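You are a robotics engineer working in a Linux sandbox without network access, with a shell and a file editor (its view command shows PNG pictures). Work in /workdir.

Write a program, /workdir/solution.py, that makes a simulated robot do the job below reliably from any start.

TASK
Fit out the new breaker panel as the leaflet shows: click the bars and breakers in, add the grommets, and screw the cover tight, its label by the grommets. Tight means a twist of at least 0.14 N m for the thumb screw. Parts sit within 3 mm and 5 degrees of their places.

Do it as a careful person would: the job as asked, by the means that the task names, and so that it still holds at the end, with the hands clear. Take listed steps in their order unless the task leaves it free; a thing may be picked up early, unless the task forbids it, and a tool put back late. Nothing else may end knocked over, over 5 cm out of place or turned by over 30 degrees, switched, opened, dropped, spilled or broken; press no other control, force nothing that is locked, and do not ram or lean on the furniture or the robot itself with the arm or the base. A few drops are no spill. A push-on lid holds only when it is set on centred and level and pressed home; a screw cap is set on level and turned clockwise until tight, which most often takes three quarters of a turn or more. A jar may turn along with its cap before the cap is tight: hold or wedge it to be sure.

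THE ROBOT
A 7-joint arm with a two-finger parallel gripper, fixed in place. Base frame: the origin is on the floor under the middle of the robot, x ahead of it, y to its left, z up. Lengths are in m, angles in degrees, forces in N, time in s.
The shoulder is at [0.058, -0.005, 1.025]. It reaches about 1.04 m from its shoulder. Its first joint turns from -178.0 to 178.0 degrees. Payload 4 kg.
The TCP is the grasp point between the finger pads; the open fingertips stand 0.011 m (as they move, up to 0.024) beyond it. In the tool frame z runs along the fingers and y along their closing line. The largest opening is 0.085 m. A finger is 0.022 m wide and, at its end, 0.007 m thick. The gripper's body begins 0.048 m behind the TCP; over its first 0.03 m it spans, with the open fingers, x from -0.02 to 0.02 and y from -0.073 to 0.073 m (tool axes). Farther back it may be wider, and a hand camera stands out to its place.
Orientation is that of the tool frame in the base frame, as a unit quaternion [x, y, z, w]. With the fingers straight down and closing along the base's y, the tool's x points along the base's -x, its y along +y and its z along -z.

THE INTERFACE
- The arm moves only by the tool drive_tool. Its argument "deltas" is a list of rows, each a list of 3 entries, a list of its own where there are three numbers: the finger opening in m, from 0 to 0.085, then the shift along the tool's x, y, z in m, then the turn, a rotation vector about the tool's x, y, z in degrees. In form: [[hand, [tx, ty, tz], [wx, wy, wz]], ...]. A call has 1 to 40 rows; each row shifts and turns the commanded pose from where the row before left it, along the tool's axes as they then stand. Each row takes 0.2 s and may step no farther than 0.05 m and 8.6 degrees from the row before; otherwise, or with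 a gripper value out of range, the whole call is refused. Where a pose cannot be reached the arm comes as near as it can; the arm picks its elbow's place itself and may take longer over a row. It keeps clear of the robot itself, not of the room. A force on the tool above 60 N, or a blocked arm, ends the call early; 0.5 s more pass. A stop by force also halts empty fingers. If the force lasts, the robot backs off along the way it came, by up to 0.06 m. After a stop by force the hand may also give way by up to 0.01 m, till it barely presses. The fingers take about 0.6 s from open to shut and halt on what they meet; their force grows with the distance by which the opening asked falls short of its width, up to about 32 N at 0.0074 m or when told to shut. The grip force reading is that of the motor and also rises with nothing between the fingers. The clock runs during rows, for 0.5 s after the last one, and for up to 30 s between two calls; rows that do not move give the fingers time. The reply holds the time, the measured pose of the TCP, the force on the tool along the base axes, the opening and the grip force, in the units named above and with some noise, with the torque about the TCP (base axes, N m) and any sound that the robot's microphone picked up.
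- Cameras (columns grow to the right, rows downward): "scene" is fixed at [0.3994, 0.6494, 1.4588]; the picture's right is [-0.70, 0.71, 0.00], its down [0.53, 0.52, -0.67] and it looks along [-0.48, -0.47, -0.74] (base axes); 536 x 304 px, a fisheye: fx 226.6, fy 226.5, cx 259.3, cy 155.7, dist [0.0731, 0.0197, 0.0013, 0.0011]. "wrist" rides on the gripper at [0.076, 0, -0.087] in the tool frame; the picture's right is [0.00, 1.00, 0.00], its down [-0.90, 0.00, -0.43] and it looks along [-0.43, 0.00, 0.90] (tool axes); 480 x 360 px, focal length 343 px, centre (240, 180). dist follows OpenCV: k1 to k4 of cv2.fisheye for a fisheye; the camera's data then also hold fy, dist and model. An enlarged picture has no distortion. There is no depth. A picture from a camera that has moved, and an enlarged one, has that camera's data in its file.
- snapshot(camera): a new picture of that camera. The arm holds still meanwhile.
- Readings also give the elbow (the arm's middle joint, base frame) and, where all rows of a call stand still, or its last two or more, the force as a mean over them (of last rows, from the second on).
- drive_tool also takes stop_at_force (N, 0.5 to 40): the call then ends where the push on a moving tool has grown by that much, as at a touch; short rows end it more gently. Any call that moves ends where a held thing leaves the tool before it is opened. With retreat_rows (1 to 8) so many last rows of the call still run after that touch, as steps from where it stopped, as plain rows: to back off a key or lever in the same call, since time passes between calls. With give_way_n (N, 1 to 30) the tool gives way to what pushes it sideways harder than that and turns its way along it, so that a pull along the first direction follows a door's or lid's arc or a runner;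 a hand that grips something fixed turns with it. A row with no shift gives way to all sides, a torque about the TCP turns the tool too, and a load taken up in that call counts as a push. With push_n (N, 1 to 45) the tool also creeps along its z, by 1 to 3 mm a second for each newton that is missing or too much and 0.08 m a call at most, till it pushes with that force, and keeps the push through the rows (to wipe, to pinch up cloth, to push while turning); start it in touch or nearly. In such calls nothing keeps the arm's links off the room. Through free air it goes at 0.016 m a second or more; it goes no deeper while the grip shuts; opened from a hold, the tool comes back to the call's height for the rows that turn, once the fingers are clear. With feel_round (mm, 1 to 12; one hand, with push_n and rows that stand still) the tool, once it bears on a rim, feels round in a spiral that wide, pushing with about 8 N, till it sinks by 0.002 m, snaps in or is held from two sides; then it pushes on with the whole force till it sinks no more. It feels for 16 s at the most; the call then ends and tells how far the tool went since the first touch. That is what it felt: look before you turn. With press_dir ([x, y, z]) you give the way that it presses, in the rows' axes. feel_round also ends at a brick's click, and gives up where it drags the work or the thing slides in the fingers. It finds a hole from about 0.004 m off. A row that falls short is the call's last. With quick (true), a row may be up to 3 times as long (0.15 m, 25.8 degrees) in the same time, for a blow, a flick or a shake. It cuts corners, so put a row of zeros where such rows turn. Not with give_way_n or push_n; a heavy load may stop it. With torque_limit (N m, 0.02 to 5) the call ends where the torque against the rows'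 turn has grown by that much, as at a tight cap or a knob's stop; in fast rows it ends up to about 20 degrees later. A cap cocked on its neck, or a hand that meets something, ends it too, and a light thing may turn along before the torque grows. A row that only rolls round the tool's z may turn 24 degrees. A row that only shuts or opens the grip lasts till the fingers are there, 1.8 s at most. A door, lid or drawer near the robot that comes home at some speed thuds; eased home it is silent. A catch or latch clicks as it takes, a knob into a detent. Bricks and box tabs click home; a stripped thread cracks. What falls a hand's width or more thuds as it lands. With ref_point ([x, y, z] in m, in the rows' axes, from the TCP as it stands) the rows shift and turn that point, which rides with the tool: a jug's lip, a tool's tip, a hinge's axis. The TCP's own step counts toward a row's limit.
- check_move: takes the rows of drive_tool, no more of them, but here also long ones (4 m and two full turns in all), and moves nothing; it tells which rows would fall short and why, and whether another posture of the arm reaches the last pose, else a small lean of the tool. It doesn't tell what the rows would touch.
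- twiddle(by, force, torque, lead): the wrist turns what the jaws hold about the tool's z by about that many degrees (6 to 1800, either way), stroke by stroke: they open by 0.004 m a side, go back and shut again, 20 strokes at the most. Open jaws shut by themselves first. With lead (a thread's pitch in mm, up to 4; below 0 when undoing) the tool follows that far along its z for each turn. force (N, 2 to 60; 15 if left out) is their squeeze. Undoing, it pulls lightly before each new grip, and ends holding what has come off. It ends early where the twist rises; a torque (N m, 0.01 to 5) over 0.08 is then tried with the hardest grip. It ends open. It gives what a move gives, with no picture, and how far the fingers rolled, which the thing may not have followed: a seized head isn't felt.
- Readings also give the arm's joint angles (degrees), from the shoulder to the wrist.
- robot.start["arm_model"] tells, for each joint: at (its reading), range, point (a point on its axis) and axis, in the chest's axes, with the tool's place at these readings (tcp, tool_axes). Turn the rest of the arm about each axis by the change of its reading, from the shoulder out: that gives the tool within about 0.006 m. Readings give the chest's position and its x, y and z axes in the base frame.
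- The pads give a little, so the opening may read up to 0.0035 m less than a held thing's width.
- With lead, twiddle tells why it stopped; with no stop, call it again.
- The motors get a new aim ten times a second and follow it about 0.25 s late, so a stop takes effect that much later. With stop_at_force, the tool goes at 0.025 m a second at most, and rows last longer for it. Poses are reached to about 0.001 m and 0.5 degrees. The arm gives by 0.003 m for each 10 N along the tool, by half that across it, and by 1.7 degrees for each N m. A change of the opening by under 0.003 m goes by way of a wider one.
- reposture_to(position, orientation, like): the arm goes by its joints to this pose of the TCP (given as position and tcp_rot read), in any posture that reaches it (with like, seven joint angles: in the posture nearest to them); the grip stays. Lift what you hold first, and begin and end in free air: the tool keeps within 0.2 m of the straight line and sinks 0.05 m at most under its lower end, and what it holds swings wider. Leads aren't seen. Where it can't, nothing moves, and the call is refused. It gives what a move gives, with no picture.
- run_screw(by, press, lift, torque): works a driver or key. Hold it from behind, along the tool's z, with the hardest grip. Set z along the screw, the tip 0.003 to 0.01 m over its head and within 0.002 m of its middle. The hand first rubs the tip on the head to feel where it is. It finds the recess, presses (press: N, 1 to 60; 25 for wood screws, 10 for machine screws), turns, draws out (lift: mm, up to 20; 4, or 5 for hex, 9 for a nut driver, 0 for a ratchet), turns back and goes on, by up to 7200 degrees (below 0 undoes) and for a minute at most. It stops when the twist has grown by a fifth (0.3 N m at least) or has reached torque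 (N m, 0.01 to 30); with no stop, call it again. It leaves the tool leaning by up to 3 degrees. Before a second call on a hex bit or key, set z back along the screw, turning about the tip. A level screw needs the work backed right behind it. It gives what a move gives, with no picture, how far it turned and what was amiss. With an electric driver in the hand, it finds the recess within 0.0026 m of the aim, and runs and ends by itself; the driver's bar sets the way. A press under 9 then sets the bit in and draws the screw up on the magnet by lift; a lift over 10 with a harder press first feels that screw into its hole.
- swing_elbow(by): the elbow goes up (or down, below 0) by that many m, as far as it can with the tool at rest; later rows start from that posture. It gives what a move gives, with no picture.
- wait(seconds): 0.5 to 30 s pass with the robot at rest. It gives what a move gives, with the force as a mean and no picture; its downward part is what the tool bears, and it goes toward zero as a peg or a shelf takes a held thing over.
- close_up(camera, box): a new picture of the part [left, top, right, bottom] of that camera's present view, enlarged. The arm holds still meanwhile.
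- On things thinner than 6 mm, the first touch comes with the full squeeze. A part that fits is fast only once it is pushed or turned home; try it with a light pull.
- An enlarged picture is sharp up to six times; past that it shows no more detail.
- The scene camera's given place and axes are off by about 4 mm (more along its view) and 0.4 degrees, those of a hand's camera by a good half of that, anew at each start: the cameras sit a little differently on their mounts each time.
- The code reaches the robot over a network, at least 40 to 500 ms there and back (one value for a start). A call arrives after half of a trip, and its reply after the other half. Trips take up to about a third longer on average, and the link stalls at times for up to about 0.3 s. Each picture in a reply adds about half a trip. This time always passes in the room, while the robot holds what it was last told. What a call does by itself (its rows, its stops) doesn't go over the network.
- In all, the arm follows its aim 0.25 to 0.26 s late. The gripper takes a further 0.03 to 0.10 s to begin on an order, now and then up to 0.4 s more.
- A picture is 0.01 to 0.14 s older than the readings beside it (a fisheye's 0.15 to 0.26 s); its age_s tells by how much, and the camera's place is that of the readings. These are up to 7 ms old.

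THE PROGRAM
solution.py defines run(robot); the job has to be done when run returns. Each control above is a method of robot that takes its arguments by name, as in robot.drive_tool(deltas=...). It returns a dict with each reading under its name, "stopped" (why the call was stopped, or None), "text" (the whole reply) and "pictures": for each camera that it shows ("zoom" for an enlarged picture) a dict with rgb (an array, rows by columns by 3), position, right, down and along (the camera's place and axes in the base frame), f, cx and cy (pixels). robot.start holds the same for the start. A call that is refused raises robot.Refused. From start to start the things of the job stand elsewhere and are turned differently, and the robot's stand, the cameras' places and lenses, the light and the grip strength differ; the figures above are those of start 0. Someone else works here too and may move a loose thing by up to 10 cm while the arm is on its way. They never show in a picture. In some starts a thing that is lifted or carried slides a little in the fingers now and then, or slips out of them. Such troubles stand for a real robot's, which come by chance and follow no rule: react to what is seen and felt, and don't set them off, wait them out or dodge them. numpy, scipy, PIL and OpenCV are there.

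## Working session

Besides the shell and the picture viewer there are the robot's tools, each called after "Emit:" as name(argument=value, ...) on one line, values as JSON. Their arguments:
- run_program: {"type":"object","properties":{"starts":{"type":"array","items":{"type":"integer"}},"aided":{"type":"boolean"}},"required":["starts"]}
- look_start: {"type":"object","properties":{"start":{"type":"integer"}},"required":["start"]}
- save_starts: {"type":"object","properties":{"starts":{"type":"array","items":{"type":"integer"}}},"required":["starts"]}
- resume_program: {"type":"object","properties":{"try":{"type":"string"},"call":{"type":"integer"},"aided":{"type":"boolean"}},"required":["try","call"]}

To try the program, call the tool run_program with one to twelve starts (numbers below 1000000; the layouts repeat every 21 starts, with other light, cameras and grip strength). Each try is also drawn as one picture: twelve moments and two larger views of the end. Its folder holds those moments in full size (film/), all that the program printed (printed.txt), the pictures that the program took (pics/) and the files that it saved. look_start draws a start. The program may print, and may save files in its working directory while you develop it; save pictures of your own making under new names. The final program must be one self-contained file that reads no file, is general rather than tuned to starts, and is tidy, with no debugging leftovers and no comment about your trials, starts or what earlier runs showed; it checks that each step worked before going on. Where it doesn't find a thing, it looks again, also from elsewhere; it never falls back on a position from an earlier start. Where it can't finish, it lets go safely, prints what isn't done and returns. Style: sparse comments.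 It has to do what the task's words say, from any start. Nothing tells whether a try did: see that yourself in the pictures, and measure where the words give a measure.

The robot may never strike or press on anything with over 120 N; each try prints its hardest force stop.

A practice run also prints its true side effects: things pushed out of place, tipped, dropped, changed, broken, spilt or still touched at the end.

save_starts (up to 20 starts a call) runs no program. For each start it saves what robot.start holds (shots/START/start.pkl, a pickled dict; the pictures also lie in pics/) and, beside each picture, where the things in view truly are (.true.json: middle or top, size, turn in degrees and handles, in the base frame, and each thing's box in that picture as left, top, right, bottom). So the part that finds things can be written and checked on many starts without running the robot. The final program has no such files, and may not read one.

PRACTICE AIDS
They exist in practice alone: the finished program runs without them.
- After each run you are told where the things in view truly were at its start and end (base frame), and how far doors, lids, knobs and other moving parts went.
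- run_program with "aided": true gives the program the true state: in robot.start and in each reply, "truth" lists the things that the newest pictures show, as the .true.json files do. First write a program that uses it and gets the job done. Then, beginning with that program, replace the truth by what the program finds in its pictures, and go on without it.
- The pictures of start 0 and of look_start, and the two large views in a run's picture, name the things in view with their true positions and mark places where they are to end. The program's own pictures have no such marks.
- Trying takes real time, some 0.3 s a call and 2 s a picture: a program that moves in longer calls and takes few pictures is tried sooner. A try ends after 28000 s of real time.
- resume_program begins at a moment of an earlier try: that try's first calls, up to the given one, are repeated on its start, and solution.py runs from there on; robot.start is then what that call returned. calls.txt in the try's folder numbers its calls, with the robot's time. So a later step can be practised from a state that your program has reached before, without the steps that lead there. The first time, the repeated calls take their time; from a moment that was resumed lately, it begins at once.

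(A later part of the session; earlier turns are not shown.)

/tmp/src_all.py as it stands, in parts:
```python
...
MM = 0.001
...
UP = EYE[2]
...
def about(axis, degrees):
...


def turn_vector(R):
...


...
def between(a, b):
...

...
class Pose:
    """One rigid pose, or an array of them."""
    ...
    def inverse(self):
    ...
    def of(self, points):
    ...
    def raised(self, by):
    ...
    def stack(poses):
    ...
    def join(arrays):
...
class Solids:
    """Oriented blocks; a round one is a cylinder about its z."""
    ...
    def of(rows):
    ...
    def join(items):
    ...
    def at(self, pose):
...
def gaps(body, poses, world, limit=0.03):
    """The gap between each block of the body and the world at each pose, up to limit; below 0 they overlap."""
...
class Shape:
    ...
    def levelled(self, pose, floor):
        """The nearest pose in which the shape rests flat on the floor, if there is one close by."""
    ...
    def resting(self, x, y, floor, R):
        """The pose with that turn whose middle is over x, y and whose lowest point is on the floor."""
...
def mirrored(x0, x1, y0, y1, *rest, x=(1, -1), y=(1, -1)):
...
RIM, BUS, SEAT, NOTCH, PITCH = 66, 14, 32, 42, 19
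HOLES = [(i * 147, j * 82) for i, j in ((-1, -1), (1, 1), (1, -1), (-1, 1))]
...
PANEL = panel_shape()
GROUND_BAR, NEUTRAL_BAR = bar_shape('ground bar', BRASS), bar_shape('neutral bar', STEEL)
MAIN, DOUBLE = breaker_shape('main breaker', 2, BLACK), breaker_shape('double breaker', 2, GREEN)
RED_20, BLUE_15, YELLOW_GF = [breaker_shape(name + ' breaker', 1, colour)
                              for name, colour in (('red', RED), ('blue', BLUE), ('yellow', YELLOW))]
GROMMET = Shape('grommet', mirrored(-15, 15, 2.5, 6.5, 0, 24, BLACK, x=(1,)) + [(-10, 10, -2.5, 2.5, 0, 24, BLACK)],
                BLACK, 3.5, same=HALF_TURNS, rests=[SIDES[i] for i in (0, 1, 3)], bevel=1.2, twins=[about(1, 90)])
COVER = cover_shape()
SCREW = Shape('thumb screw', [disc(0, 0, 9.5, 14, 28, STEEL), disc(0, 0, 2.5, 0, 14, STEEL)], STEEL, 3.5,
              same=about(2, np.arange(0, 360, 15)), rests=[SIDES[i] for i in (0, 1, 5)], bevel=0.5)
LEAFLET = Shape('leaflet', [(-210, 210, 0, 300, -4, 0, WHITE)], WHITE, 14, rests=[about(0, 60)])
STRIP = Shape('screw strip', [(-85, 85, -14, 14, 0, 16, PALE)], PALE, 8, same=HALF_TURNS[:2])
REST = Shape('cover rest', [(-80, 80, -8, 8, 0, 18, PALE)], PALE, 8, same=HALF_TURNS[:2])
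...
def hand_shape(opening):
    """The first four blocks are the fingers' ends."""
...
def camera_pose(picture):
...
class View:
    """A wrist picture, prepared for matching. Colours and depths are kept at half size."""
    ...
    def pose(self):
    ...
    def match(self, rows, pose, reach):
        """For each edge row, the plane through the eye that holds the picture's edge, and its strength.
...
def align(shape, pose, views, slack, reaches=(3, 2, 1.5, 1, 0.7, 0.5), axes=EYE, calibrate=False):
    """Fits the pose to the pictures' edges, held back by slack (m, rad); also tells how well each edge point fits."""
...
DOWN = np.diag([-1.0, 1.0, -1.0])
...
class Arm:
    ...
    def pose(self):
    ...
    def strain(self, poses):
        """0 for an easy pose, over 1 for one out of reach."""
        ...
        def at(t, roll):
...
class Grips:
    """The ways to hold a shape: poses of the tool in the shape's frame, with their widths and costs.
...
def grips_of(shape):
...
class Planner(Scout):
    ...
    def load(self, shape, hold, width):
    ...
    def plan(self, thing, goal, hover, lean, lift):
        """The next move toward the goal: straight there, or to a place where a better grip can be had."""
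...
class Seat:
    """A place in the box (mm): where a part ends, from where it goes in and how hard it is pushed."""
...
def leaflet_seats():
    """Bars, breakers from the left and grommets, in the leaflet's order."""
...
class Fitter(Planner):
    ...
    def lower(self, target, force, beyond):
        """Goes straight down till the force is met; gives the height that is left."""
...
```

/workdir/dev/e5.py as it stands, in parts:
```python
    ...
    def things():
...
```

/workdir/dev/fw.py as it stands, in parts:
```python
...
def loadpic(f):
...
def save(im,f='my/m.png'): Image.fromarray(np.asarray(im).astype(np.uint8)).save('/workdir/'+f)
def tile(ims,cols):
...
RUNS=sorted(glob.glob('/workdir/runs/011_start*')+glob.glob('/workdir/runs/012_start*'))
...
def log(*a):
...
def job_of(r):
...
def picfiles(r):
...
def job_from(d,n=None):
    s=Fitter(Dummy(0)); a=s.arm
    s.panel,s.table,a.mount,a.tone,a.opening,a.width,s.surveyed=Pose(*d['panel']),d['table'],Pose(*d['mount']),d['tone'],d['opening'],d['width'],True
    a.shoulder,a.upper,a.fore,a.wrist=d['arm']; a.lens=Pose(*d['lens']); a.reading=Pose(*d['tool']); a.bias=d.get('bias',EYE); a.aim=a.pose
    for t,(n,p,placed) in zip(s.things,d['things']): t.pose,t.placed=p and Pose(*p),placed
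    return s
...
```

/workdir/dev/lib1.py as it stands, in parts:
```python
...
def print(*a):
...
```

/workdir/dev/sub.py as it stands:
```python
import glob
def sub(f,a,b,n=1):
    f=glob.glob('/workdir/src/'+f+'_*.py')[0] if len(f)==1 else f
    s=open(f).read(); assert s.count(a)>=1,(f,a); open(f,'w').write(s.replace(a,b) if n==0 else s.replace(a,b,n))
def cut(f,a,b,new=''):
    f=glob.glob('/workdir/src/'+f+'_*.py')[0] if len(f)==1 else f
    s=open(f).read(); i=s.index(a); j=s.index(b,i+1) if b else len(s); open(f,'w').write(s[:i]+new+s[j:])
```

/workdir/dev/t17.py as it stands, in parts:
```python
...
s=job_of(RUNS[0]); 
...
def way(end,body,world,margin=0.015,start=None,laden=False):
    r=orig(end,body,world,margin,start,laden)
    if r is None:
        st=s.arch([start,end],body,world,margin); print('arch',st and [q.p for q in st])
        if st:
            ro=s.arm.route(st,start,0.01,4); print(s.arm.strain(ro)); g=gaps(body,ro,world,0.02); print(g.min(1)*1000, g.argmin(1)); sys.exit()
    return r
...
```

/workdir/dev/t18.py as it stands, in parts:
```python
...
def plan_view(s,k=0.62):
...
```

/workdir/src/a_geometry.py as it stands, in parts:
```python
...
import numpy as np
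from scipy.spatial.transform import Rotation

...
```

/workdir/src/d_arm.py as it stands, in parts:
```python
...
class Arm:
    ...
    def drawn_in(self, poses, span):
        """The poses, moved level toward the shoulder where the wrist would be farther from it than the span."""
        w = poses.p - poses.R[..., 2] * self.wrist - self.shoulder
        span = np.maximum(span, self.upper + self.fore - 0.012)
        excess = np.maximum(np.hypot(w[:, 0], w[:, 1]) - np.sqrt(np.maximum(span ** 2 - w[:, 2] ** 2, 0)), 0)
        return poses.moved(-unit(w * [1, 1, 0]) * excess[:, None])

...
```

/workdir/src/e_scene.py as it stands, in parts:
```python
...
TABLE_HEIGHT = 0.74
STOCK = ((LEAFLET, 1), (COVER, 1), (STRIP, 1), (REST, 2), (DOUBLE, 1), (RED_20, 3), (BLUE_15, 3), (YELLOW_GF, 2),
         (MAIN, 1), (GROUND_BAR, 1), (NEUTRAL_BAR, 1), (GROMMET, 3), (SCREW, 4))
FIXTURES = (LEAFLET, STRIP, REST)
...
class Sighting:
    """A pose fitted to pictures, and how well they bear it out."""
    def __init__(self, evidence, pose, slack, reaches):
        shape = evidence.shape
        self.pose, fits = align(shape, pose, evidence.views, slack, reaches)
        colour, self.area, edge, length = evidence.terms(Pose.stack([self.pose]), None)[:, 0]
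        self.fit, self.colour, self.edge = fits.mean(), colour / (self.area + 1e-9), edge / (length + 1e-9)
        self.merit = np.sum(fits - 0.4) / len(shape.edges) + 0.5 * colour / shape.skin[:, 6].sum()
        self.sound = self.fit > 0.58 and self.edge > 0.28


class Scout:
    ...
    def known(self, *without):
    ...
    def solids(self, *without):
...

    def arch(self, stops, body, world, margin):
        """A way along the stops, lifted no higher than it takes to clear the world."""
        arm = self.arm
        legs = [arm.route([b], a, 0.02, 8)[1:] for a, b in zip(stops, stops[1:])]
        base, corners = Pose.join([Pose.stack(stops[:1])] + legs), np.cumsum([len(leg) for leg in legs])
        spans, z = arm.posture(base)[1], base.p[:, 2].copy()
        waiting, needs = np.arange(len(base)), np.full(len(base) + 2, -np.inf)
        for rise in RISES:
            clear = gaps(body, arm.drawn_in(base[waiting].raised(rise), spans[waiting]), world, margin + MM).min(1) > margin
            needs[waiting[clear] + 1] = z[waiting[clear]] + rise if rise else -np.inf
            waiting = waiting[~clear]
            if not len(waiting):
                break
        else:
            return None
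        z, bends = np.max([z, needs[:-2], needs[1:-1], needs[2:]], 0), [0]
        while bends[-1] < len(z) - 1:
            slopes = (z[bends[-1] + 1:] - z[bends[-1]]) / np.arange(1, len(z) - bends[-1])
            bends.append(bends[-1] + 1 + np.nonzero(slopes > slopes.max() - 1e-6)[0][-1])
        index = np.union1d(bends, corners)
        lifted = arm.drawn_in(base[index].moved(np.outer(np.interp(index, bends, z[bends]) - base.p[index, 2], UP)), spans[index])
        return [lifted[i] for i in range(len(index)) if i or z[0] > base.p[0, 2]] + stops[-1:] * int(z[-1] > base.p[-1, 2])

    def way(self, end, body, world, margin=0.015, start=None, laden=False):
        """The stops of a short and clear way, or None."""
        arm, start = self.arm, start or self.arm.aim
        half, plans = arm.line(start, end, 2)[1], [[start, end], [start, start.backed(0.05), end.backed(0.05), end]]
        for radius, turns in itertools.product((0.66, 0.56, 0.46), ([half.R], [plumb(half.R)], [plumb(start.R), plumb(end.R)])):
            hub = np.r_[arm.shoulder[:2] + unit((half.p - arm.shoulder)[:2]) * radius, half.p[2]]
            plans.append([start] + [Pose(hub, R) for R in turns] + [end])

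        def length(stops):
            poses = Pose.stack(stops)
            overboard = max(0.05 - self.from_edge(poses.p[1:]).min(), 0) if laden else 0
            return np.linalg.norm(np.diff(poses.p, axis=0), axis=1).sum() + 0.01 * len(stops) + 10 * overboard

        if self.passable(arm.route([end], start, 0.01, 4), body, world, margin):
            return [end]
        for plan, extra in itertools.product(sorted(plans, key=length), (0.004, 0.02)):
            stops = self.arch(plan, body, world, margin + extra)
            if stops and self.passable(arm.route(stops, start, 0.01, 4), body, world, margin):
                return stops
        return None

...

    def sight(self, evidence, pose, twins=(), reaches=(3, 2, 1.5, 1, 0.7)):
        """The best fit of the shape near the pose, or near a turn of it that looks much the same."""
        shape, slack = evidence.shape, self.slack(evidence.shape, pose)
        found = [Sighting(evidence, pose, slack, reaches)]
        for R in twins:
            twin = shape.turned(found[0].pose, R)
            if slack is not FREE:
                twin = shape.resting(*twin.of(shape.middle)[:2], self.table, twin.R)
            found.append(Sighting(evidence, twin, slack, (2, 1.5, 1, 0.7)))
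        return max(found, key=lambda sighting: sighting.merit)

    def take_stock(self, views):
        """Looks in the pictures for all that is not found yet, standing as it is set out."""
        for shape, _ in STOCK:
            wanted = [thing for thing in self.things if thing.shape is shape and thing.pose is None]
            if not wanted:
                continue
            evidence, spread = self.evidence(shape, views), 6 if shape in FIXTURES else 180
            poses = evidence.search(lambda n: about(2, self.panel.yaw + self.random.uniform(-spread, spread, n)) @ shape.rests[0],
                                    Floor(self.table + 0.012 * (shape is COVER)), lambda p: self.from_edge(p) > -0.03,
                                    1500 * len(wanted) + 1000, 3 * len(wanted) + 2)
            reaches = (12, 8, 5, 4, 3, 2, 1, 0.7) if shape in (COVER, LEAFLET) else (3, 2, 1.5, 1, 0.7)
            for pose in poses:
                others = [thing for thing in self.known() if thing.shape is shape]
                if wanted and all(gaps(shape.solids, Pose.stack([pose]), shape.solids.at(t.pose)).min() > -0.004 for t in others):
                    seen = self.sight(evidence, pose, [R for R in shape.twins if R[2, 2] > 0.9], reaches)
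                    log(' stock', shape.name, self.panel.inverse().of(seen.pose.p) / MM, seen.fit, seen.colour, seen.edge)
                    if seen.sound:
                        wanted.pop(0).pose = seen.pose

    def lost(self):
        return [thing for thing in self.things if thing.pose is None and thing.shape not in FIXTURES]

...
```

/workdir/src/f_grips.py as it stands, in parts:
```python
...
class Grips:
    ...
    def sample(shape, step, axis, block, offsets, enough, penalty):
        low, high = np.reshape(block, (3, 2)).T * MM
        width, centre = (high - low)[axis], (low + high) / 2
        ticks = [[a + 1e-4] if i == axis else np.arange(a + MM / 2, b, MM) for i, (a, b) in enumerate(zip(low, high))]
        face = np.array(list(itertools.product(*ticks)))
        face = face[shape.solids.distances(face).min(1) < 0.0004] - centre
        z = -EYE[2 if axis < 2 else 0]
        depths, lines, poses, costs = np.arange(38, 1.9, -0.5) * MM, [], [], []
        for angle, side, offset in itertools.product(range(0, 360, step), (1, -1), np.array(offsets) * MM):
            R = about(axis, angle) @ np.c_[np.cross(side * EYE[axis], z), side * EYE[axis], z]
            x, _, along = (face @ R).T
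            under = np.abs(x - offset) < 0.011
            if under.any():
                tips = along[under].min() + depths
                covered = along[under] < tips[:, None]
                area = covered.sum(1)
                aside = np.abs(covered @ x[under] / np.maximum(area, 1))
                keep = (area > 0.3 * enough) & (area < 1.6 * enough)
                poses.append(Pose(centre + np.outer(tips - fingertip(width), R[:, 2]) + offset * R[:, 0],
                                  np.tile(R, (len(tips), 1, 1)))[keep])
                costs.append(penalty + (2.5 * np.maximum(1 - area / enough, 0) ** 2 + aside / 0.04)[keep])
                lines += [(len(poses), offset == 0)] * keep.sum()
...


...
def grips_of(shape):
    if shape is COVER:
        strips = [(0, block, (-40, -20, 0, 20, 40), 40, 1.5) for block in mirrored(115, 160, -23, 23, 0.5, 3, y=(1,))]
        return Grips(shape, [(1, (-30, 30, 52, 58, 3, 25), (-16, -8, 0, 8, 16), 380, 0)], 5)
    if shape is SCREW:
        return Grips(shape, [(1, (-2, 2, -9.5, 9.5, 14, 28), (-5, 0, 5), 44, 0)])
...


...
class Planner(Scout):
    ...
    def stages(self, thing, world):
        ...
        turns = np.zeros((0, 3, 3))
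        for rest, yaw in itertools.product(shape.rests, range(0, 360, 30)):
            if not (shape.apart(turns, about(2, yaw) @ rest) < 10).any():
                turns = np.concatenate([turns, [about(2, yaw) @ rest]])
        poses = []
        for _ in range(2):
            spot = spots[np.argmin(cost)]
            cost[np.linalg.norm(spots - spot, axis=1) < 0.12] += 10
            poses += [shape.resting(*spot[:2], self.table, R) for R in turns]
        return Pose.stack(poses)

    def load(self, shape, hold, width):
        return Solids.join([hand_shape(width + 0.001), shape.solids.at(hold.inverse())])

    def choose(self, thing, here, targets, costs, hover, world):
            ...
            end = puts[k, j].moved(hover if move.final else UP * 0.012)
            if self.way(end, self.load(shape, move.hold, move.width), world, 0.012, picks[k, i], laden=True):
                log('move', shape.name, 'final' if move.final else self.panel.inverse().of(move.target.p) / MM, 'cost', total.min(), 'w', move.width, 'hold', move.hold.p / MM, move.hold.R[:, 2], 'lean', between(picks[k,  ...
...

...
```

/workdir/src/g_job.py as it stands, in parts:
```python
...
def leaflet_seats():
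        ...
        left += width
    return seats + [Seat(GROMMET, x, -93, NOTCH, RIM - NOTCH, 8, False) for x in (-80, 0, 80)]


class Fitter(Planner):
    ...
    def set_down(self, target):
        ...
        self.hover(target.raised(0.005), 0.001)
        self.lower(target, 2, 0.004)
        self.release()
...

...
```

View /workdir/my/m.png

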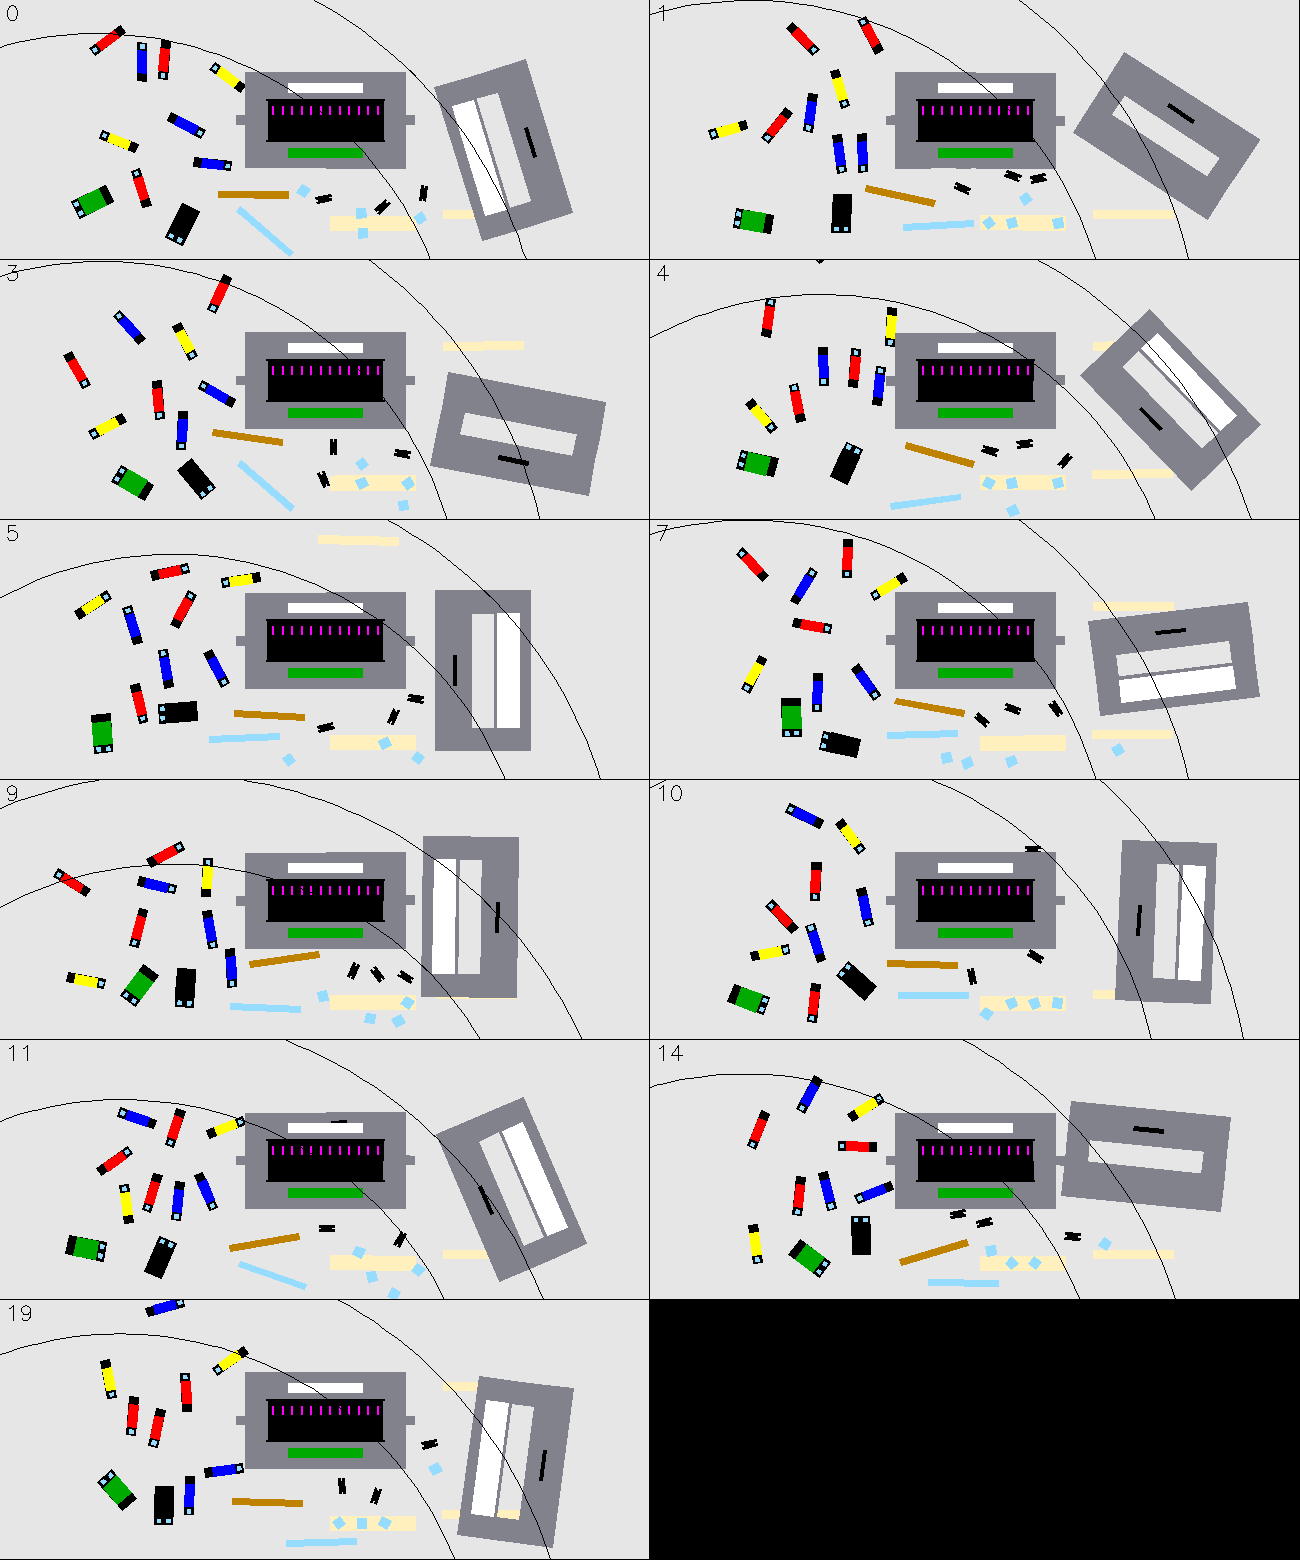

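```bash
cd /workdir/dev; export OMP_NUM_THREADS=1; python3 - <<'EOF'
from sub import *
sub('e',"""        for plan, extra in itertools.product(sorted(plans, key=length), (0.004, 0.02)):
            stops = self.arch(plan, body, world, margin + extra)
""","""        for plan, spread in itertools.product(sorted(plans, key=length), (3, 11)):
            stops = self.arch(plan, body, world, margin + 0.004, spread)
""")
sub('e',"def arch(self, stops, body, world, margin):","def arch(self, stops, body, world, margin, spread):")
sub('e',"np.full(len(base) + 2, -np.inf)","np.full(len(base), -np.inf)")
sub('e',"needs[waiting[clear] + 1] =","needs[waiting[clear]] =")
sub('e',"np.max([z, needs[:-2], needs[1:-1], needs[2:]], 0), [0]","np.maximum(z, maximum_filter1d(needs, spread)), [0]")
sub('a',"from scipy.spatial","from scipy.ndimage import maximum_filter1d\nfrom scipy.spatial")
EOF
sed -i 's/s.arch(\[start,end\],body,world,margin)/s.arch([start,end],body,world,margin+.004,11)/' t17.py; python3 t17.py
cat > t16.py <<'EOF'
from t18 import *
d=pickle.load(open('/workdir/runs/014_start26/state_survey.pkl','rb')); s=job_from(d)
save(plan_view(s,1))
print([t.shape.name for t in s.things if t.pose is None]); print(s.panel.inverse().of(s.things[0].pose.of(LEAFLET.corners))/MM)
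for seat in leaflet_seats()[:2]:
    goal=s.panel*Pose(seat.spot); hover = s.panel.R @ [seat.aside, 0, seat.entry + 0.012]
    for th in [t for t in s.things if t.shape is seat.shape and not t.placed]:
        t=time.time(); m=s.plan(th,goal,hover,47,0.045); print(m and m.final,time.time()-t)
EOF
python3 t16.py; grep stock ../runs/014_start26/log.txt | awk '{print $4,$5,$6,$7,$8,$9,$10,$11}' | cut -c1-70 | head -70 | column -c 200
```

```text
arch [array([0.56, 0.25, 0.9 ]), array([0.61, 0.21, 0.93]), array([0.63, 0.19, 0.93]), array([0.77, 0.06, 0.93]), array([0.81, 0.01, 0.93]), array([0.83, 0.01, 0.85])]
[0.01 0.   0.   0.   0.   0.   0.   0.   0.   0.   0.   0.   0.   0.   0.   0.   0.   0.   0.   0.   0.   0.   0.   0.   0.   0.   0.   0.   0.   0.   0.   0.   0.   0.   0.   0.   0.   0.   0.   0.   0.   0.   0.   0.15 0.31 0.47 0.64 0.8  0.79
 0.78 0.77 0.76 0.76 0.77 0.78 0.79 0.8 ]
[ 0.1   9.16 18.21 20.   20.   20.   20.   20.   20.   20.   20.   20.   20.   20.   20.   20.   20.   20.   20.   20.   20.   20.   20.   20.   20.   20.   20.   20.   20.   20.   20.   20.   20.   20.   20.   20.   20.   20.   20.   20.   20.
 20.   20.   20.   20.   20.   20.   20.   20.   12.28 12.05  9.38 10.7  12.03 13.35 14.68 12.2 ] [14 14 14  0  0  0  0  0  0  0  0  0  0  0  0  0  0  0  0  0  0  0  0  0  0  0  0  0  0  0  0  0  0  0  0  0  0  0  0  0  0  0  0  0  0  0  0  0  0 14 14 14 14 14 14 14 14]
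[]
[[-234.21  191.84    4.68]
 [-234.24  188.37    6.66]
 [-232.34  340.89  265.02]
 [-232.37  337.42  267.01]
 [ 185.77  187.65    4.05]
 [ 185.73  184.18    6.04]
 [ 187.64  336.7   264.4 ]
 [ 187.61  333.23  266.38]]
None 1.0152709484100342
move ground bar final cost 1.38 w 0.012 hold [0.0 0.0 27.8] [0.000 0.000 -1.000] lean 0.000115 0.000115
True 1.2737407684326172bash: column: command not found
```

View /workdir/my/m.png

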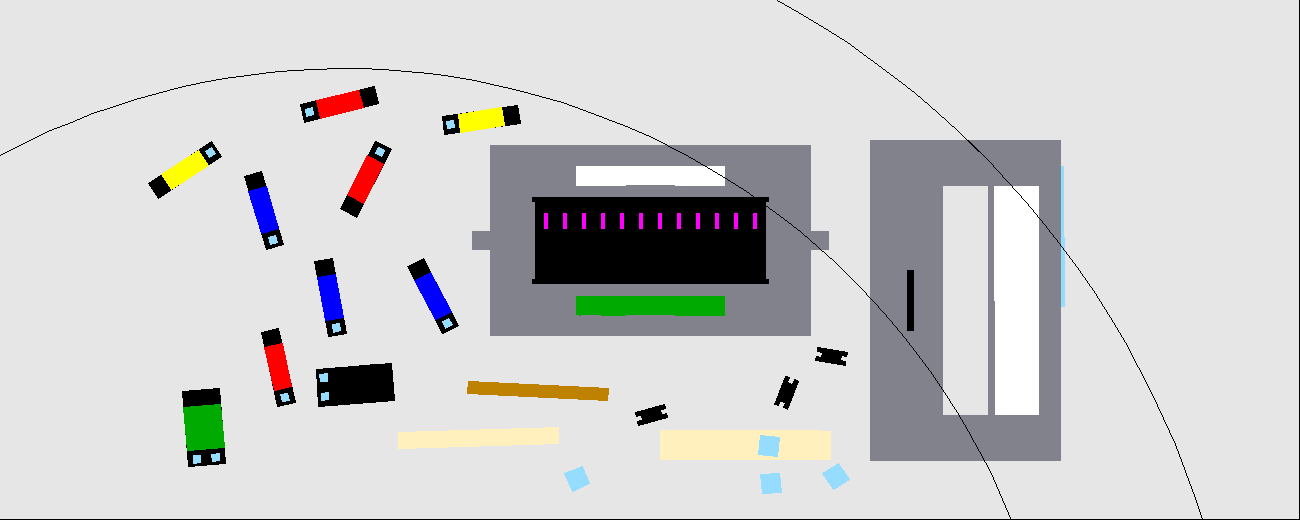

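```bash
cd /workdir/dev; export OMP_NUM_THREADS=1; python3 - <<'EOF'
from sub import *
sub('d',"self.upper + self.fore - 0.012)","self.upper + self.fore - 0.008)")
sub('f',"world, 0.012, picks[k, i], laden=True)","world, 0.008, picks[k, i], laden=True)")
sub('e',"""STOCK = ((LEAFLET, 1), (COVER, 1), (STRIP, 1), (REST, 2), (DOUBLE, 1), (RED_20, 3), (BLUE_15, 3), (YELLOW_GF, 2),
         (MAIN, 1), (GROUND_BAR, 1), (NEUTRAL_BAR, 1), (GROMMET, 3), (SCREW, 4))""",
"""STOCK = ((LEAFLET, 1), (COVER, 1), (STRIP, 1), (DOUBLE, 1), (RED_20, 3), (BLUE_15, 3), (YELLOW_GF, 2), (MAIN, 1),
         (GROUND_BAR, 1), (NEUTRAL_BAR, 1), (GROMMET, 3), (SCREW, 4), (REST, 2))""")
cut('e',"            reaches = (12, 8, 5, 4, 3, 2, 1, 0.7) if shape in","    def lost(self)",'''            found = [self.sight(evidence, pose, [R for R in shape.twins if R[2, 2] > 0.9]) for pose in poses]
            for seen in sorted(found, key=lambda seen: -seen.merit):
                log(' stock', shape.name, self.panel.inverse().of(seen.pose.p) / MM, seen.fit, seen.colour, seen.edge, seen.merit, seen.share, self.intrusion(shape, seen.pose) / MM, len(wanted) and seen.sound and self.intrusion(shape, seen.pose) < 0.004)
                if wanted and seen.sound and self.intrusion(shape, seen.pose) < 0.004:
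                    wanted.pop(0).pose = seen.pose

    def intrusion(self, shape, pose):
        """How deep the shape would stand in the box or in a known thing; screws stand in the strip."""
        others = [t.shape.solids.at(t.pose) for t in self.known() if (shape, t.shape) != (SCREW, STRIP)]
        return -gaps(shape.solids, Pose.stack([pose]), Solids.join([PANEL.solids.at(self.panel)] + others)).min()

''')
sub('e',"def sight(self, evidence, pose, twins=(), reaches=(3, 2, 1.5, 1, 0.7)):","def sight(self, evidence, pose, twins=()):")
sub('e',"        found = [Sighting(evidence, pose, slack, reaches)]","        found = [Sighting(evidence, pose, slack, (12, 8, 5, 4) * (shape in (COVER, LEAFLET)) + (3, 2, 1.5, 1, 0.7))]")
sub('e',"        self.sound =","        self.share = len(fits) / len(shape.edges)\n        self.sound =")
EOF
cat > t19.py <<'EOF'
from t18 import *
def survey_views(r):
    if '/014' in r or int(r.split('/')[-1][:3])>14:
        s=job_from(pickle.load(open(r+'/state_survey.pkl','rb'))); fs=[f for c,f in sorted(picfiles(r).items()) if c<pickle.load(open(r+'/state_survey.pkl','rb'))['call']][:14]
    else:
        s=job_of(r); c=pickle.load(open(r+'/cal.pkl','rb')); s.arm.mount=Pose(*c['mount']); fs=sorted(glob.glob(r+'/pics/*_wrist.png'))[1:][-13:]
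    def mk():
        vs=[]
        for f in fs:
            pic=loadpic(f); s.arm.reading=camera_pose(pic)*s.arm.lens.inverse(); s.arm.width=0.085; vs.append(View(pic,s.arm))
        return vs
    vs=mk(); s.arm.tone=np.median([v.tone for v in vs[:6]],0); vs=mk()
    for t in s.things: t.pose=None
    return s,vs
ALL=RUNS+['/workdir/runs/014_start26','/workdir/runs/014_start44']
if __name__=='__main__':
    for i in sys.argv[1:]:
        r=ALL[int(i)]; s,vs=survey_views(r); print('RUN',r); t=time.time()
        for reaches in ((3,2,1.5,1,.7,.5,.5),):
            p,f=align(PANEL,s.panel,vs[:6],(0.01,0.01,0.003,0.002,0.002,0.1),reaches,calibrate=True); s.panel=Pose(p.p,about(2,p.yaw)); s.table=p.p[2]-0.0004
        s.take_stock(vs); print('LOST',[t.shape.name for t in s.things if t.pose is None],time.time()-t,s.panel.p*1000,s.panel.yaw,turn_vector(s.arm.bias))
        s.arm.reading=Pose(s.arm.shoulder+[.4,0,.1],DOWN)
        pickle.dump(dict(panel=(s.panel.p,s.panel.R),table=s.table,mount=(s.arm.mount.p,s.arm.mount.R),tone=s.arm.tone,bias=s.arm.bias,lens=(s.arm.lens.p,s.arm.lens.R),width=0.085,opening=0.085,arm=(s.arm.shoulder,s.arm.upper,s.arm.fore,s.arm.wrist),tool=(s.arm.pose.p,s.arm.pose.R),things=[(t.shape.name,None if t.pose is None else (t.pose.p,t.pose.R),False) for t in s.things]),open('/workdir/my/lay_%d.pkl'%(int(r.split('start')[1])%21),'wb'))
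EOF
(python3 t19.py 0 1 2 3 4 5 6 > /tmp/s1.txt 2>&1 &  python3 t19.py 7 8 9 10 11 12 > /tmp/s2.txt 2>&1; wait); cat /tmp/s1.txt /tmp/s2.txt > /tmp/s.txt; grep "LOST\|RUN\|Err" /tmp/s.txt | paste - - | cut -c18-200
python3 - <<'EOF'
import re,collections,numpy as np
A=collections.defaultdict(list)
for l in open('/tmp/s.txt'):
    m=re.match(r' stock (.*) \[(.*)\] (.*)',l)
    if m:
        v=m[3].split(); A[m[1]].append([float(x) for x in v[:6]]+[v[6]=='True'])
np.set_printoptions(precision=2,suppress=True,linewidth=200)
for k,v in A.items():
    v=np.array(v); a=v[v[:,6]>0]; b=v[(v[:,6]==0)&(v[:,5]<4)]
    print(k,len(a),'acc min',a[:,:5].min(0),'med',np.median(a[:,:5],0),'| rej max',b[:,:5].max(0) if len(b) else '')
EOF
```

```text
/011_start0	LOST [] 27.96784734725952 [770.29  64.01 740.44] -44.838522911040755 [ 0.   -0.07  0.09]
/011_start1	LOST [] 28.393853664398193 [ 540.45 -450.47  740.41] -90.03866301927961 [ 0.05  0.07 -0.12]
/012_start24	LOST [] 43.763408184051514 [ 539.93 -449.71  740.42] -90.11485070122843 [ 0.04 -0.05  0.08]
/012_start25	LOST [] 49.533679485321045 [665.08 169.49 740.31] -44.96952107461531 [-0.03 -0.    0.05]
/012_start26	LOST [] 43.15778374671936 [665.24 169.37 740.55] -44.94570584499243 [-0.07 -0.03  0.06]
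/012_start28	LOST [] 43.442461252212524 [ 539.24 -450.64  740.39] -90.16910156932693 [-0.11 -0.1  -0.08]
/012_start30	LOST [] 40.221147537231445 [735.18 241.05 740.37] -44.864371279779064 [-0.06 -0.    0.03]
/012_start31	LOST [] 27.604865789413452 [ 490.14 -350.26  740.3 ] -89.86804528171407 [-0.    0.01 -0.05]
/012_start32	LOST ['main breaker', 'grommet'] 25.758055925369263 [770.56 135.08 740.4 ] -45.062473483103304 [ 0.02 -0.01 -0.02]
/012_start35	LOST [] 43.182761430740356 [771.3   63.86 740.35] -44.97074616993245 [ 0.03 -0.1  -0.  ]
/012_start40	LOST [] 49.779906272888184 [735.57  99.31 740.23] -44.86727362454987 [-0.   -0.07  0.1 ]
/014_start26	LOST ['cover rest'] 44.11188364028931 [665.27 169.34 740.52] -44.89997625890687 [-0.08 -0.07  0.08]
/014_start44	LOST ['thumb screw'] 43.88551664352417 [ 539.22 -350.15  740.3 ] -90.06837388738106 [-0.04 -0.22  0.05]
leaflet 13 acc min [0.89 0.56 0.74 0.79 1.03] med [0.97 0.65 0.85 0.98 1.19] | rej max [0.52 0.61 0.25 0.26 1.16]
cover 13 acc min [0.85 0.94 0.69 1.66 2.23] med [0.88 0.95 0.76 1.89 2.68] | rej max [0.51 0.42 0.36 0.46 2.4 ]
screw strip 13 acc min [0.84 0.5  0.69 1.57 2.86] med [0.9  0.65 0.75 2.1  3.31] | rej max [1.   0.39 0.61 0.62 2.52]
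double breaker 13 acc min [0.72 0.63 0.52 0.25 0.43] med [0.81 0.67 0.59 0.43 0.81] | rej max [0.99 0.3  0.93 0.07 0.14]
red breaker 39 acc min [0.69 0.44 0.45 0.39 0.86] med [0.79 0.59 0.55 0.87 1.84] | rej max [1.   0.29 0.97 0.08 0.27]
blue breaker 39 acc min [0.66 0.4  0.47 0.48 1.03] med [0.78 0.66 0.56 1.02 2.19] | rej max [0.97 0.   0.92 0.03 0.09]
yellow breaker 26 acc min [0.71 0.39 0.51 0.29 0.71] med [0.81 0.55 0.56 0.86 1.73] | rej max [0.99 0.03 0.94 0.04 0.21]
main breaker 12 acc min [0.78 0.57 0.54 0.4  0.77] med [0.83 0.75 0.59 0.83 1.52] | rej max [0.98 0.72 0.95 0.25 1.72]
ground bar 13 acc min [0.67 0.72 0.45 1.25 2.45] med [0.73 0.86 0.5  1.72 3.48] | rej max [0.94 0.63 0.76 0.65 2.68]
neutral bar 13 acc min [0.63 0.74 0.38 0.48 1.24] med [0.7  0.81 0.48 0.91 1.98] | rej max [0.99 0.72 0.93 0.2  1.57]
grommet 38 acc min [0.62 0.12 0.39 0.31 1.19] med [0.84 0.45 0.47 1.65 3.32] | rej max [0.81 0.88 0.66 0.3  1.8 ]
thumb screw 51 acc min [0.61 0.17 0.28 0.13 0.2 ] med [0.77 0.65 0.42 0.55 0.63] | rej max [0.97 0.92 0.86 0.59 1.19]
cover rest 25 acc min [ 0.59 -1.    0.36  0.07  0.2 ] med [0.84 0.3  0.66 0.49 1.28] | rej max [1.   0.23 0.96 0.16 1.23]
```

```bash
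cd /workdir/dev; export OMP_NUM_THREADS=1; python3 - <<'EOF'
from sub import *
sub('e',"self.fit > 0.58 and self.edge > 0.28","self.fit > 0.58 and self.edge > 0.28 and self.colour > 0.05")
for f in ('hook','fw'):
    sub(f'/workdir/dev/{f}.py',"for t,(n,p,placed) in zip(s.things,d['things']):","for t,(n,p,placed) in zip(sorted(s.things,key=lambda t:t.shape.name),sorted(d['things'],key=lambda t:t[0])):")
cut('f',"        strips = [(0, block","    if shape is SCREW:",'''        rib = (-30, 30, 52, 58, 3, 25)
        ends = [(0, block, (-10, -5, 0, 5, 10), 40, 1.5) for block in mirrored(115, 160, -23, 23, 0.5, 3, y=(1,))]
        sides = [(1, block, range(-60, 61, 15), 40, 1.5) for block in mirrored(-115, 115, 23, 95, 0.5, 3, x=(1,))]
        return Grips(shape, [(1, rib, (-16, -8, 0, 8, 16), 380, 0), (0, rib, (-6, 0, 6), 90, 1.5)] + ends + sides, 7.5)
''')
sub('f',"itertools.product(range(0, 360, step), (1, -1)","itertools.product(np.arange(0, 360, step), (1, -1)")
sub('f',"            if under.any():","            if under.any() and (shape.rests[:, 2] @ shape.same @ R[:, 2]).min() < -0.3:")
sub('f',"keep = (area > 0.3 * enough) & (area < 1.6 * enough)","keep = (area > 0.3 * enough) & (area < 1.6 * enough) & (tips < along[under].max() + 0.006)")
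cut('f',"        poses = []\n        for _ in range(2):","    def load(",'''        poses = []
        for _ in range(2):
            spot = spots[np.argmin(cost)]
            cost[np.linalg.norm(spots - spot, axis=1) < 0.12] += 10
            poses += [shape.resting(*spot[:2], self.table + 0.008 * (shape is COVER), R) for R in turns]
        poses = Pose.stack(poses)
        return poses[gaps(shape.solids, poses, lying).min(1) > 0.004]

''')
sub('f',"        for rest, yaw in itertools.product(shape.rests, range(0, 360, 30)):","        for rest, yaw in itertools.product(shape.rests[shape is SCREW:], range(0, 360, 30)):")
sub('g',"    return seats + [Seat(GROMMET, x, -93, NOTCH, RIM - NOTCH, 8, False) for x in (-80, 0, 80)]",
"""    seats += [Seat(GROMMET, x, -93, NOTCH, RIM - NOTCH, 8, False) for x in (-80, 0, 80)]
    seats += [Seat(COVER, 0, 0, RIM - 0.5, 10, 5, False)]
    return seats + [Seat(SCREW, x, y, RIM - 6, 9, 3, False) for x, y in HOLES]""")
sub('g',"self.lower(target, 2, 0.004)","self.lower(target, 2, 0.012)")
EOF
cat > t20.py <<'EOF'
from t18 import *
import os
t=time.time(); g=grips_of(COVER); print(len(g.cost),time.time()-t)
def lay(n): return job_from(pickle.load(open(f'/workdir/my/lay_{n}.pkl','rb')))
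LAYS=[0,1,2,3,4,5,7,9,10,11,14,19]
def plan_all(s,which):
    for k,seat in enumerate(leaflet_seats()):
        t=time.time(); goal=s.panel*Pose(seat.spot); hover = s.panel.R @ [seat.aside, 0, seat.entry + 0.012]
        th=[t for t in s.things if t.shape is seat.shape and not t.placed and t.pose]
        if not th: continue
        th=min(th,key=lambda t:np.linalg.norm(t.middle-goal.p))
        for _ in range(4*(k in which)):
            m=s.plan(th,goal,hover,47,0.085 if seat.aside else 0.045)
            if m is None: print('NONE',th.shape.name); break
            th.pose=m.target
            if m.final: break
            th.pose=th.shape.levelled(m.target.raised(-0.008*(th.shape is COVER)),s.table)
        th.pose,th.placed=goal,True
        if time.time()-t>5: print('   %.1fs'%(time.time()-t))
if __name__=='__main__':
    for n in LAYS[int(sys.argv[1])::2]:
        print('LAYOUT',n); plan_all(lay(n),eval(sys.argv[2]))
EOF
(python3 t20.py 0 '[15]' > /tmp/s1.txt 2>&1 & python3 t20.py 1 '[15]' > /tmp/s2.txt 2>&1; wait); cat /tmp/s1.txt /tmp/s2.txt | sed 's/-0\.000/0/g; s/0\.000/0/g' | cut -c1-150
```

```text
4396 3.1426024436950684
LAYOUT 0
move cover [-400.0 -25.0 7.1] cost 10.3 w 0.045 hold [137.5 -10.2 19.0] [0 0.707 -0.707] lean 44.9 45
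move cover final cost 0.935 w 0.006 hold [-7.4 55.0 32.0] [0.383 0 -0.924] lean 22.5 22.5
LAYOUT 2
move cover [-375.0 150.0 7.1] cost 4.82 w 0.006 hold [9.3 55.0 30.1] [-0.500 0 -0.866] lean 29.8 30
move cover final cost 1.28 w 0.006 hold [2.2 55.0 31.1] [-0.131 0 -0.991] lean 7.5 7.5
LAYOUT 4
move cover [-400.0 100.0 7.1] cost 7.46 w 0.06 hold [0.0 52.8 24.5] [0 -0.383 -0.924] lean 22.4 22.5
move cover final cost 1.25 w 0.006 hold [-2.2 55.0 31.1] [0.131 0 -0.991] lean 7.5 7.5
LAYOUT 7
move cover [-375.0 150.0 7.1] cost 7.65 w 0.006 hold [-26.5 55.0 29.3] [0.866 0 -0.500] lean 60 60
move cover final cost 0.504 w 0.006 hold [-2.2 55.0 31.1] [0.131 0 -0.991] lean 7.5 7.5
LAYOUT 10
move cover final cost 2.07 w 0.006 hold [-12.0 55.0 29.6] [0.609 0 -0.793] lean 37.4 37.5
LAYOUT 14
NONE cover
4396 3.4257023334503174
LAYOUT 1
NONE cover
LAYOUT 3
move cover [-375.0 150.0 7.1] cost 5.87 w 0.006 hold [17.1 55.0 27.1] [-0.793 0 -0.609] lean 52.7 52.5
move cover final cost 1.27 w 0.006 hold [-2.2 55.0 31.1] [0.131 0 -0.991] lean 7.5 7.5
LAYOUT 5
move cover final cost 1.23 w 0.006 hold [-4.3 55.0 29.9] [0.259 0 -0.966] lean 15 15
LAYOUT 9
move cover [-400.0 -25.0 7.1] cost 10.1 w 0.006 hold [35.3 55.0 25.1] [-0.866 0 -0.500] lean 59.9 60
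move cover final cost 2.58 w 0.006 hold [-16.1 55.0 30.1] [0.707 0 -0.707] lean 45 45
LAYOUT 11
move cover [-400.0 -25.0 7.1] cost 9.15 w 0.06 hold [0.0 63.3 24.8] [0 -0.609 -0.793] lean 37.7 37.5
move cover final cost 1.98 w 0.006 hold [-10.3 55.0 31.9] [0.500 0 -0.866] lean 30 30
LAYOUT 19
NONE cover
```

```bash
cd /workdir/dev; export OMP_NUM_THREADS=1; cat > t21.py <<'EOF'
from t20 import *
ims=[]
for n in (1,14,19,0,9,11):
    s=lay(n); plan_all(s,[]); s0=lay(n)
    for t,t0 in zip(s.things,s0.things):
        if t.shape in (COVER,SCREW): t.pose=t0.pose
    th=next(t for t in s.things if t.shape is COVER); W=s.solids(th); g=grips_of(COVER); tools=th.pose*g.poses
    print('LAYOUT',n,'tilt',th.pose.R[2],'z',(th.pose.of(COVER.corners)[:,2].min()-s.table)*1000,(th.pose.p[2]-s.table)*1000)
    st=np.maximum(s.arm.strain(tools),s.arm.strain(tools.raised(.05))); lean=between(tools.R[:,:,2],-UP)
    kind=np.round(g.width*1000)*np.where(g.width>.065,np.sign(g.poses.p[:,1]),np.where(abs(g.width-.045)<.001,np.sign(g.poses.p[:,0]),1))
    for k in np.unique(kind):
        i=np.nonzero((kind==k)&(lean<75))[0]; ok=i[st[i]<.97]
        txt=''
        if len(ok):
            room=s.room(tools[ok],g.width[ok[0]],W); b=ok[room.argmax()]
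            G=gaps(hand_shape(g.width[b]+.006),tools[[b]],W)[0]
            txt='n %d minlean %.0f best room %.1f lean %.0f block %d'%(len(ok),lean[ok].min(),room.max()*1000,lean[b],G.argmin())
        print('  ',k,'min strain %.2f'%st[i].min(),txt)
    ims.append(plan_view(s,0.8)[:,400:])
save(tile(ims,2))
EOF
python3 t21.py
```

```text
4396 2.7666735649108887
LAYOUT 1 tilt [-0.04  0.06  1.  ] z 1.0989349003305282 12.325020649484042
   6.0 min strain 6.37 
   45.0 min strain 3.44 
   60.0 min strain 1.69 
   72.0 min strain 6.24 
LAYOUT 14 tilt [-0.01  0.11  0.99] z 1.9907717482899878 13.403660128365802
   6.0 min strain 3.33 
   45.0 min strain 8.26 
   60.0 min strain 4.81 
   72.0 min strain 2.41 
LAYOUT 19 tilt [0. 0. 1.] z 19.002486225619066 18.744797148147473
   6.0 min strain 4.01 
   45.0 min strain 0.00 n 282 minlean 30 best room 0.2 lean 68 block 9
   60.0 min strain 1.62 
   72.0 min strain 3.59 
LAYOUT 0 tilt [ 0. -0.  1.] z 18.988643941312944 18.981667302402027
   6.0 min strain 9.29 
   45.0 min strain 0.22 n 38 minlean 37 best room 8.0 lean 45 block 1
   60.0 min strain 0.80 n 1 minlean 67 best room 8.0 lean 67 block 9
   72.0 min strain 9.43 
LAYOUT 9 tilt [ 0. -0.  1.] z 18.939141970766848 19.07243027415739
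   6.0 min strain 0.66 n 22 minlean 60 best room 8.0 lean 60 block 0
   45.0 min strain 0.00 n 392 minlean 15 best room 1.3 lean 15 block 0
   60.0 min strain 0.71 n 8 minlean 60 best room 8.0 lean 60 block 13
   72.0 min strain 0.01 n 111 minlean 45 best room 8.0 lean 45 block 0
LAYOUT 11 tilt [ 0. -0.  1.] z 18.572694377166023 18.67204434490222
   6.0 min strain 5.81 
   45.0 min strain 0.42 n 22 minlean 60 best room -7.6 lean 60 block 12
   60.0 min strain 0.00 n 84 minlean 38 best room 8.0 lean 53 block 0
   72.0 min strain 5.67 
```

View /workdir/my/m.png

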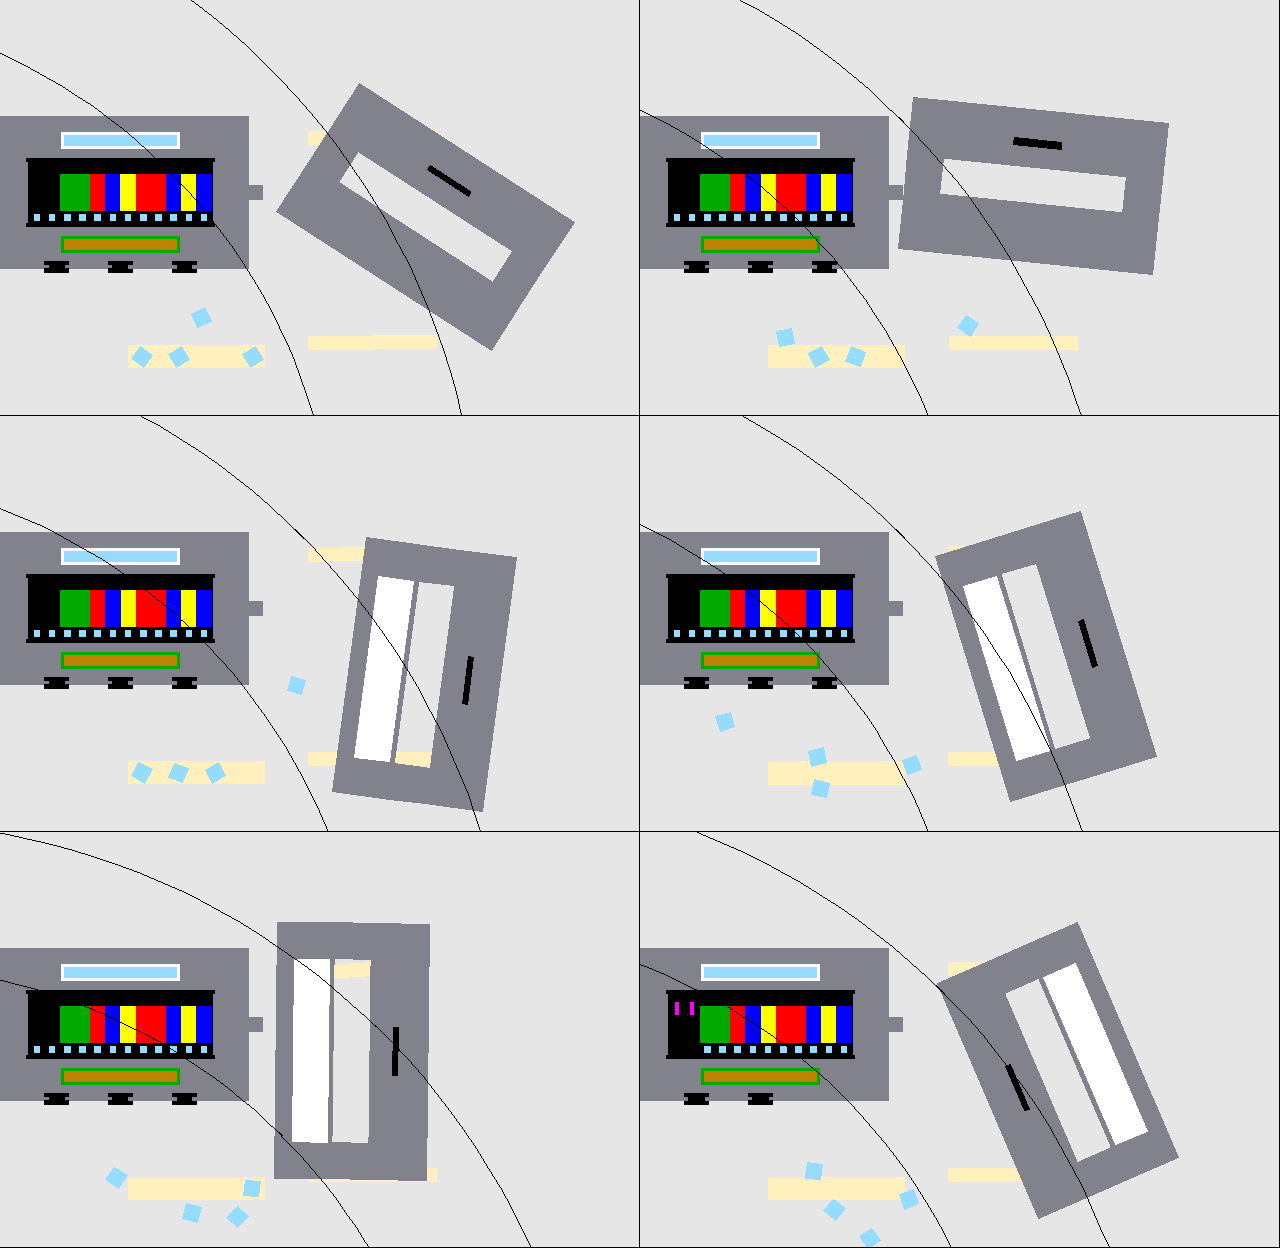

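```bash
cd /workdir/dev; export OMP_NUM_THREADS=1; python3 - <<'EOF'
from sub import *
sub('f',"low, high = np.reshape(block, (3, 2)).T * MM","low, high = np.sort(np.reshape(block, (3, 2))).T * MM")
EOF
python3 t21.py | grep -v "strain [2-9]\|strain 1[0-9]"
```

```text
7166 2.7111451625823975
LAYOUT 1 tilt [-0.04  0.06  1.  ] z 1.0989349003305282 12.325020649484042
   -45.0 min strain 0.00 n 222 minlean 33 best room 8.0 lean 41 block 1
   60.0 min strain 1.69 
LAYOUT 14 tilt [-0.01  0.11  0.99] z 1.9907717482899878 13.403660128365802
   -72.0 min strain 0.00 n 166 minlean 37 best room 0.8 lean 45 block 10
   -45.0 min strain 0.05 n 168 minlean 44 best room 0.4 lean 51 block 8
LAYOUT 19 tilt [0. 0. 1.] z 19.002486225619066 18.744797148147473
   -72.0 min strain 0.00 n 179 minlean 37 best room 8.0 lean 37 block 2
   45.0 min strain 0.00 n 282 minlean 30 best room 0.2 lean 68 block 9
   60.0 min strain 1.62 
LAYOUT 0 tilt [ 0. -0.  1.] z 18.988643941312944 18.981667302402027
   -45.0 min strain 0.84 n 6 minlean 67 best room -19.2 lean 67 block 12
   45.0 min strain 0.22 n 38 minlean 37 best room 8.0 lean 45 block 1
   60.0 min strain 0.80 n 1 minlean 67 best room 8.0 lean 67 block 9
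LAYOUT 9 tilt [ 0. -0.  1.] z 18.939141970766848 19.07243027415739
   -72.0 min strain 0.00 n 606 minlean 15 best room 8.0 lean 30 block 5
   6.0 min strain 0.66 n 22 minlean 60 best room 8.0 lean 60 block 0
   45.0 min strain 0.00 n 392 minlean 15 best room 1.3 lean 15 block 0
   60.0 min strain 0.71 n 8 minlean 60 best room 8.0 lean 60 block 13
   72.0 min strain 0.01 n 111 minlean 45 best room 8.0 lean 45 block 0
LAYOUT 11 tilt [ 0. -0.  1.] z 18.572694377166023 18.67204434490222
   -45.0 min strain 0.26 n 33 minlean 38 best room 8.0 lean 45 block 0
   45.0 min strain 0.42 n 22 minlean 60 best room -7.6 lean 60 block 12
   60.0 min strain 0.00 n 84 minlean 38 best room 8.0 lean 53 block 0
```

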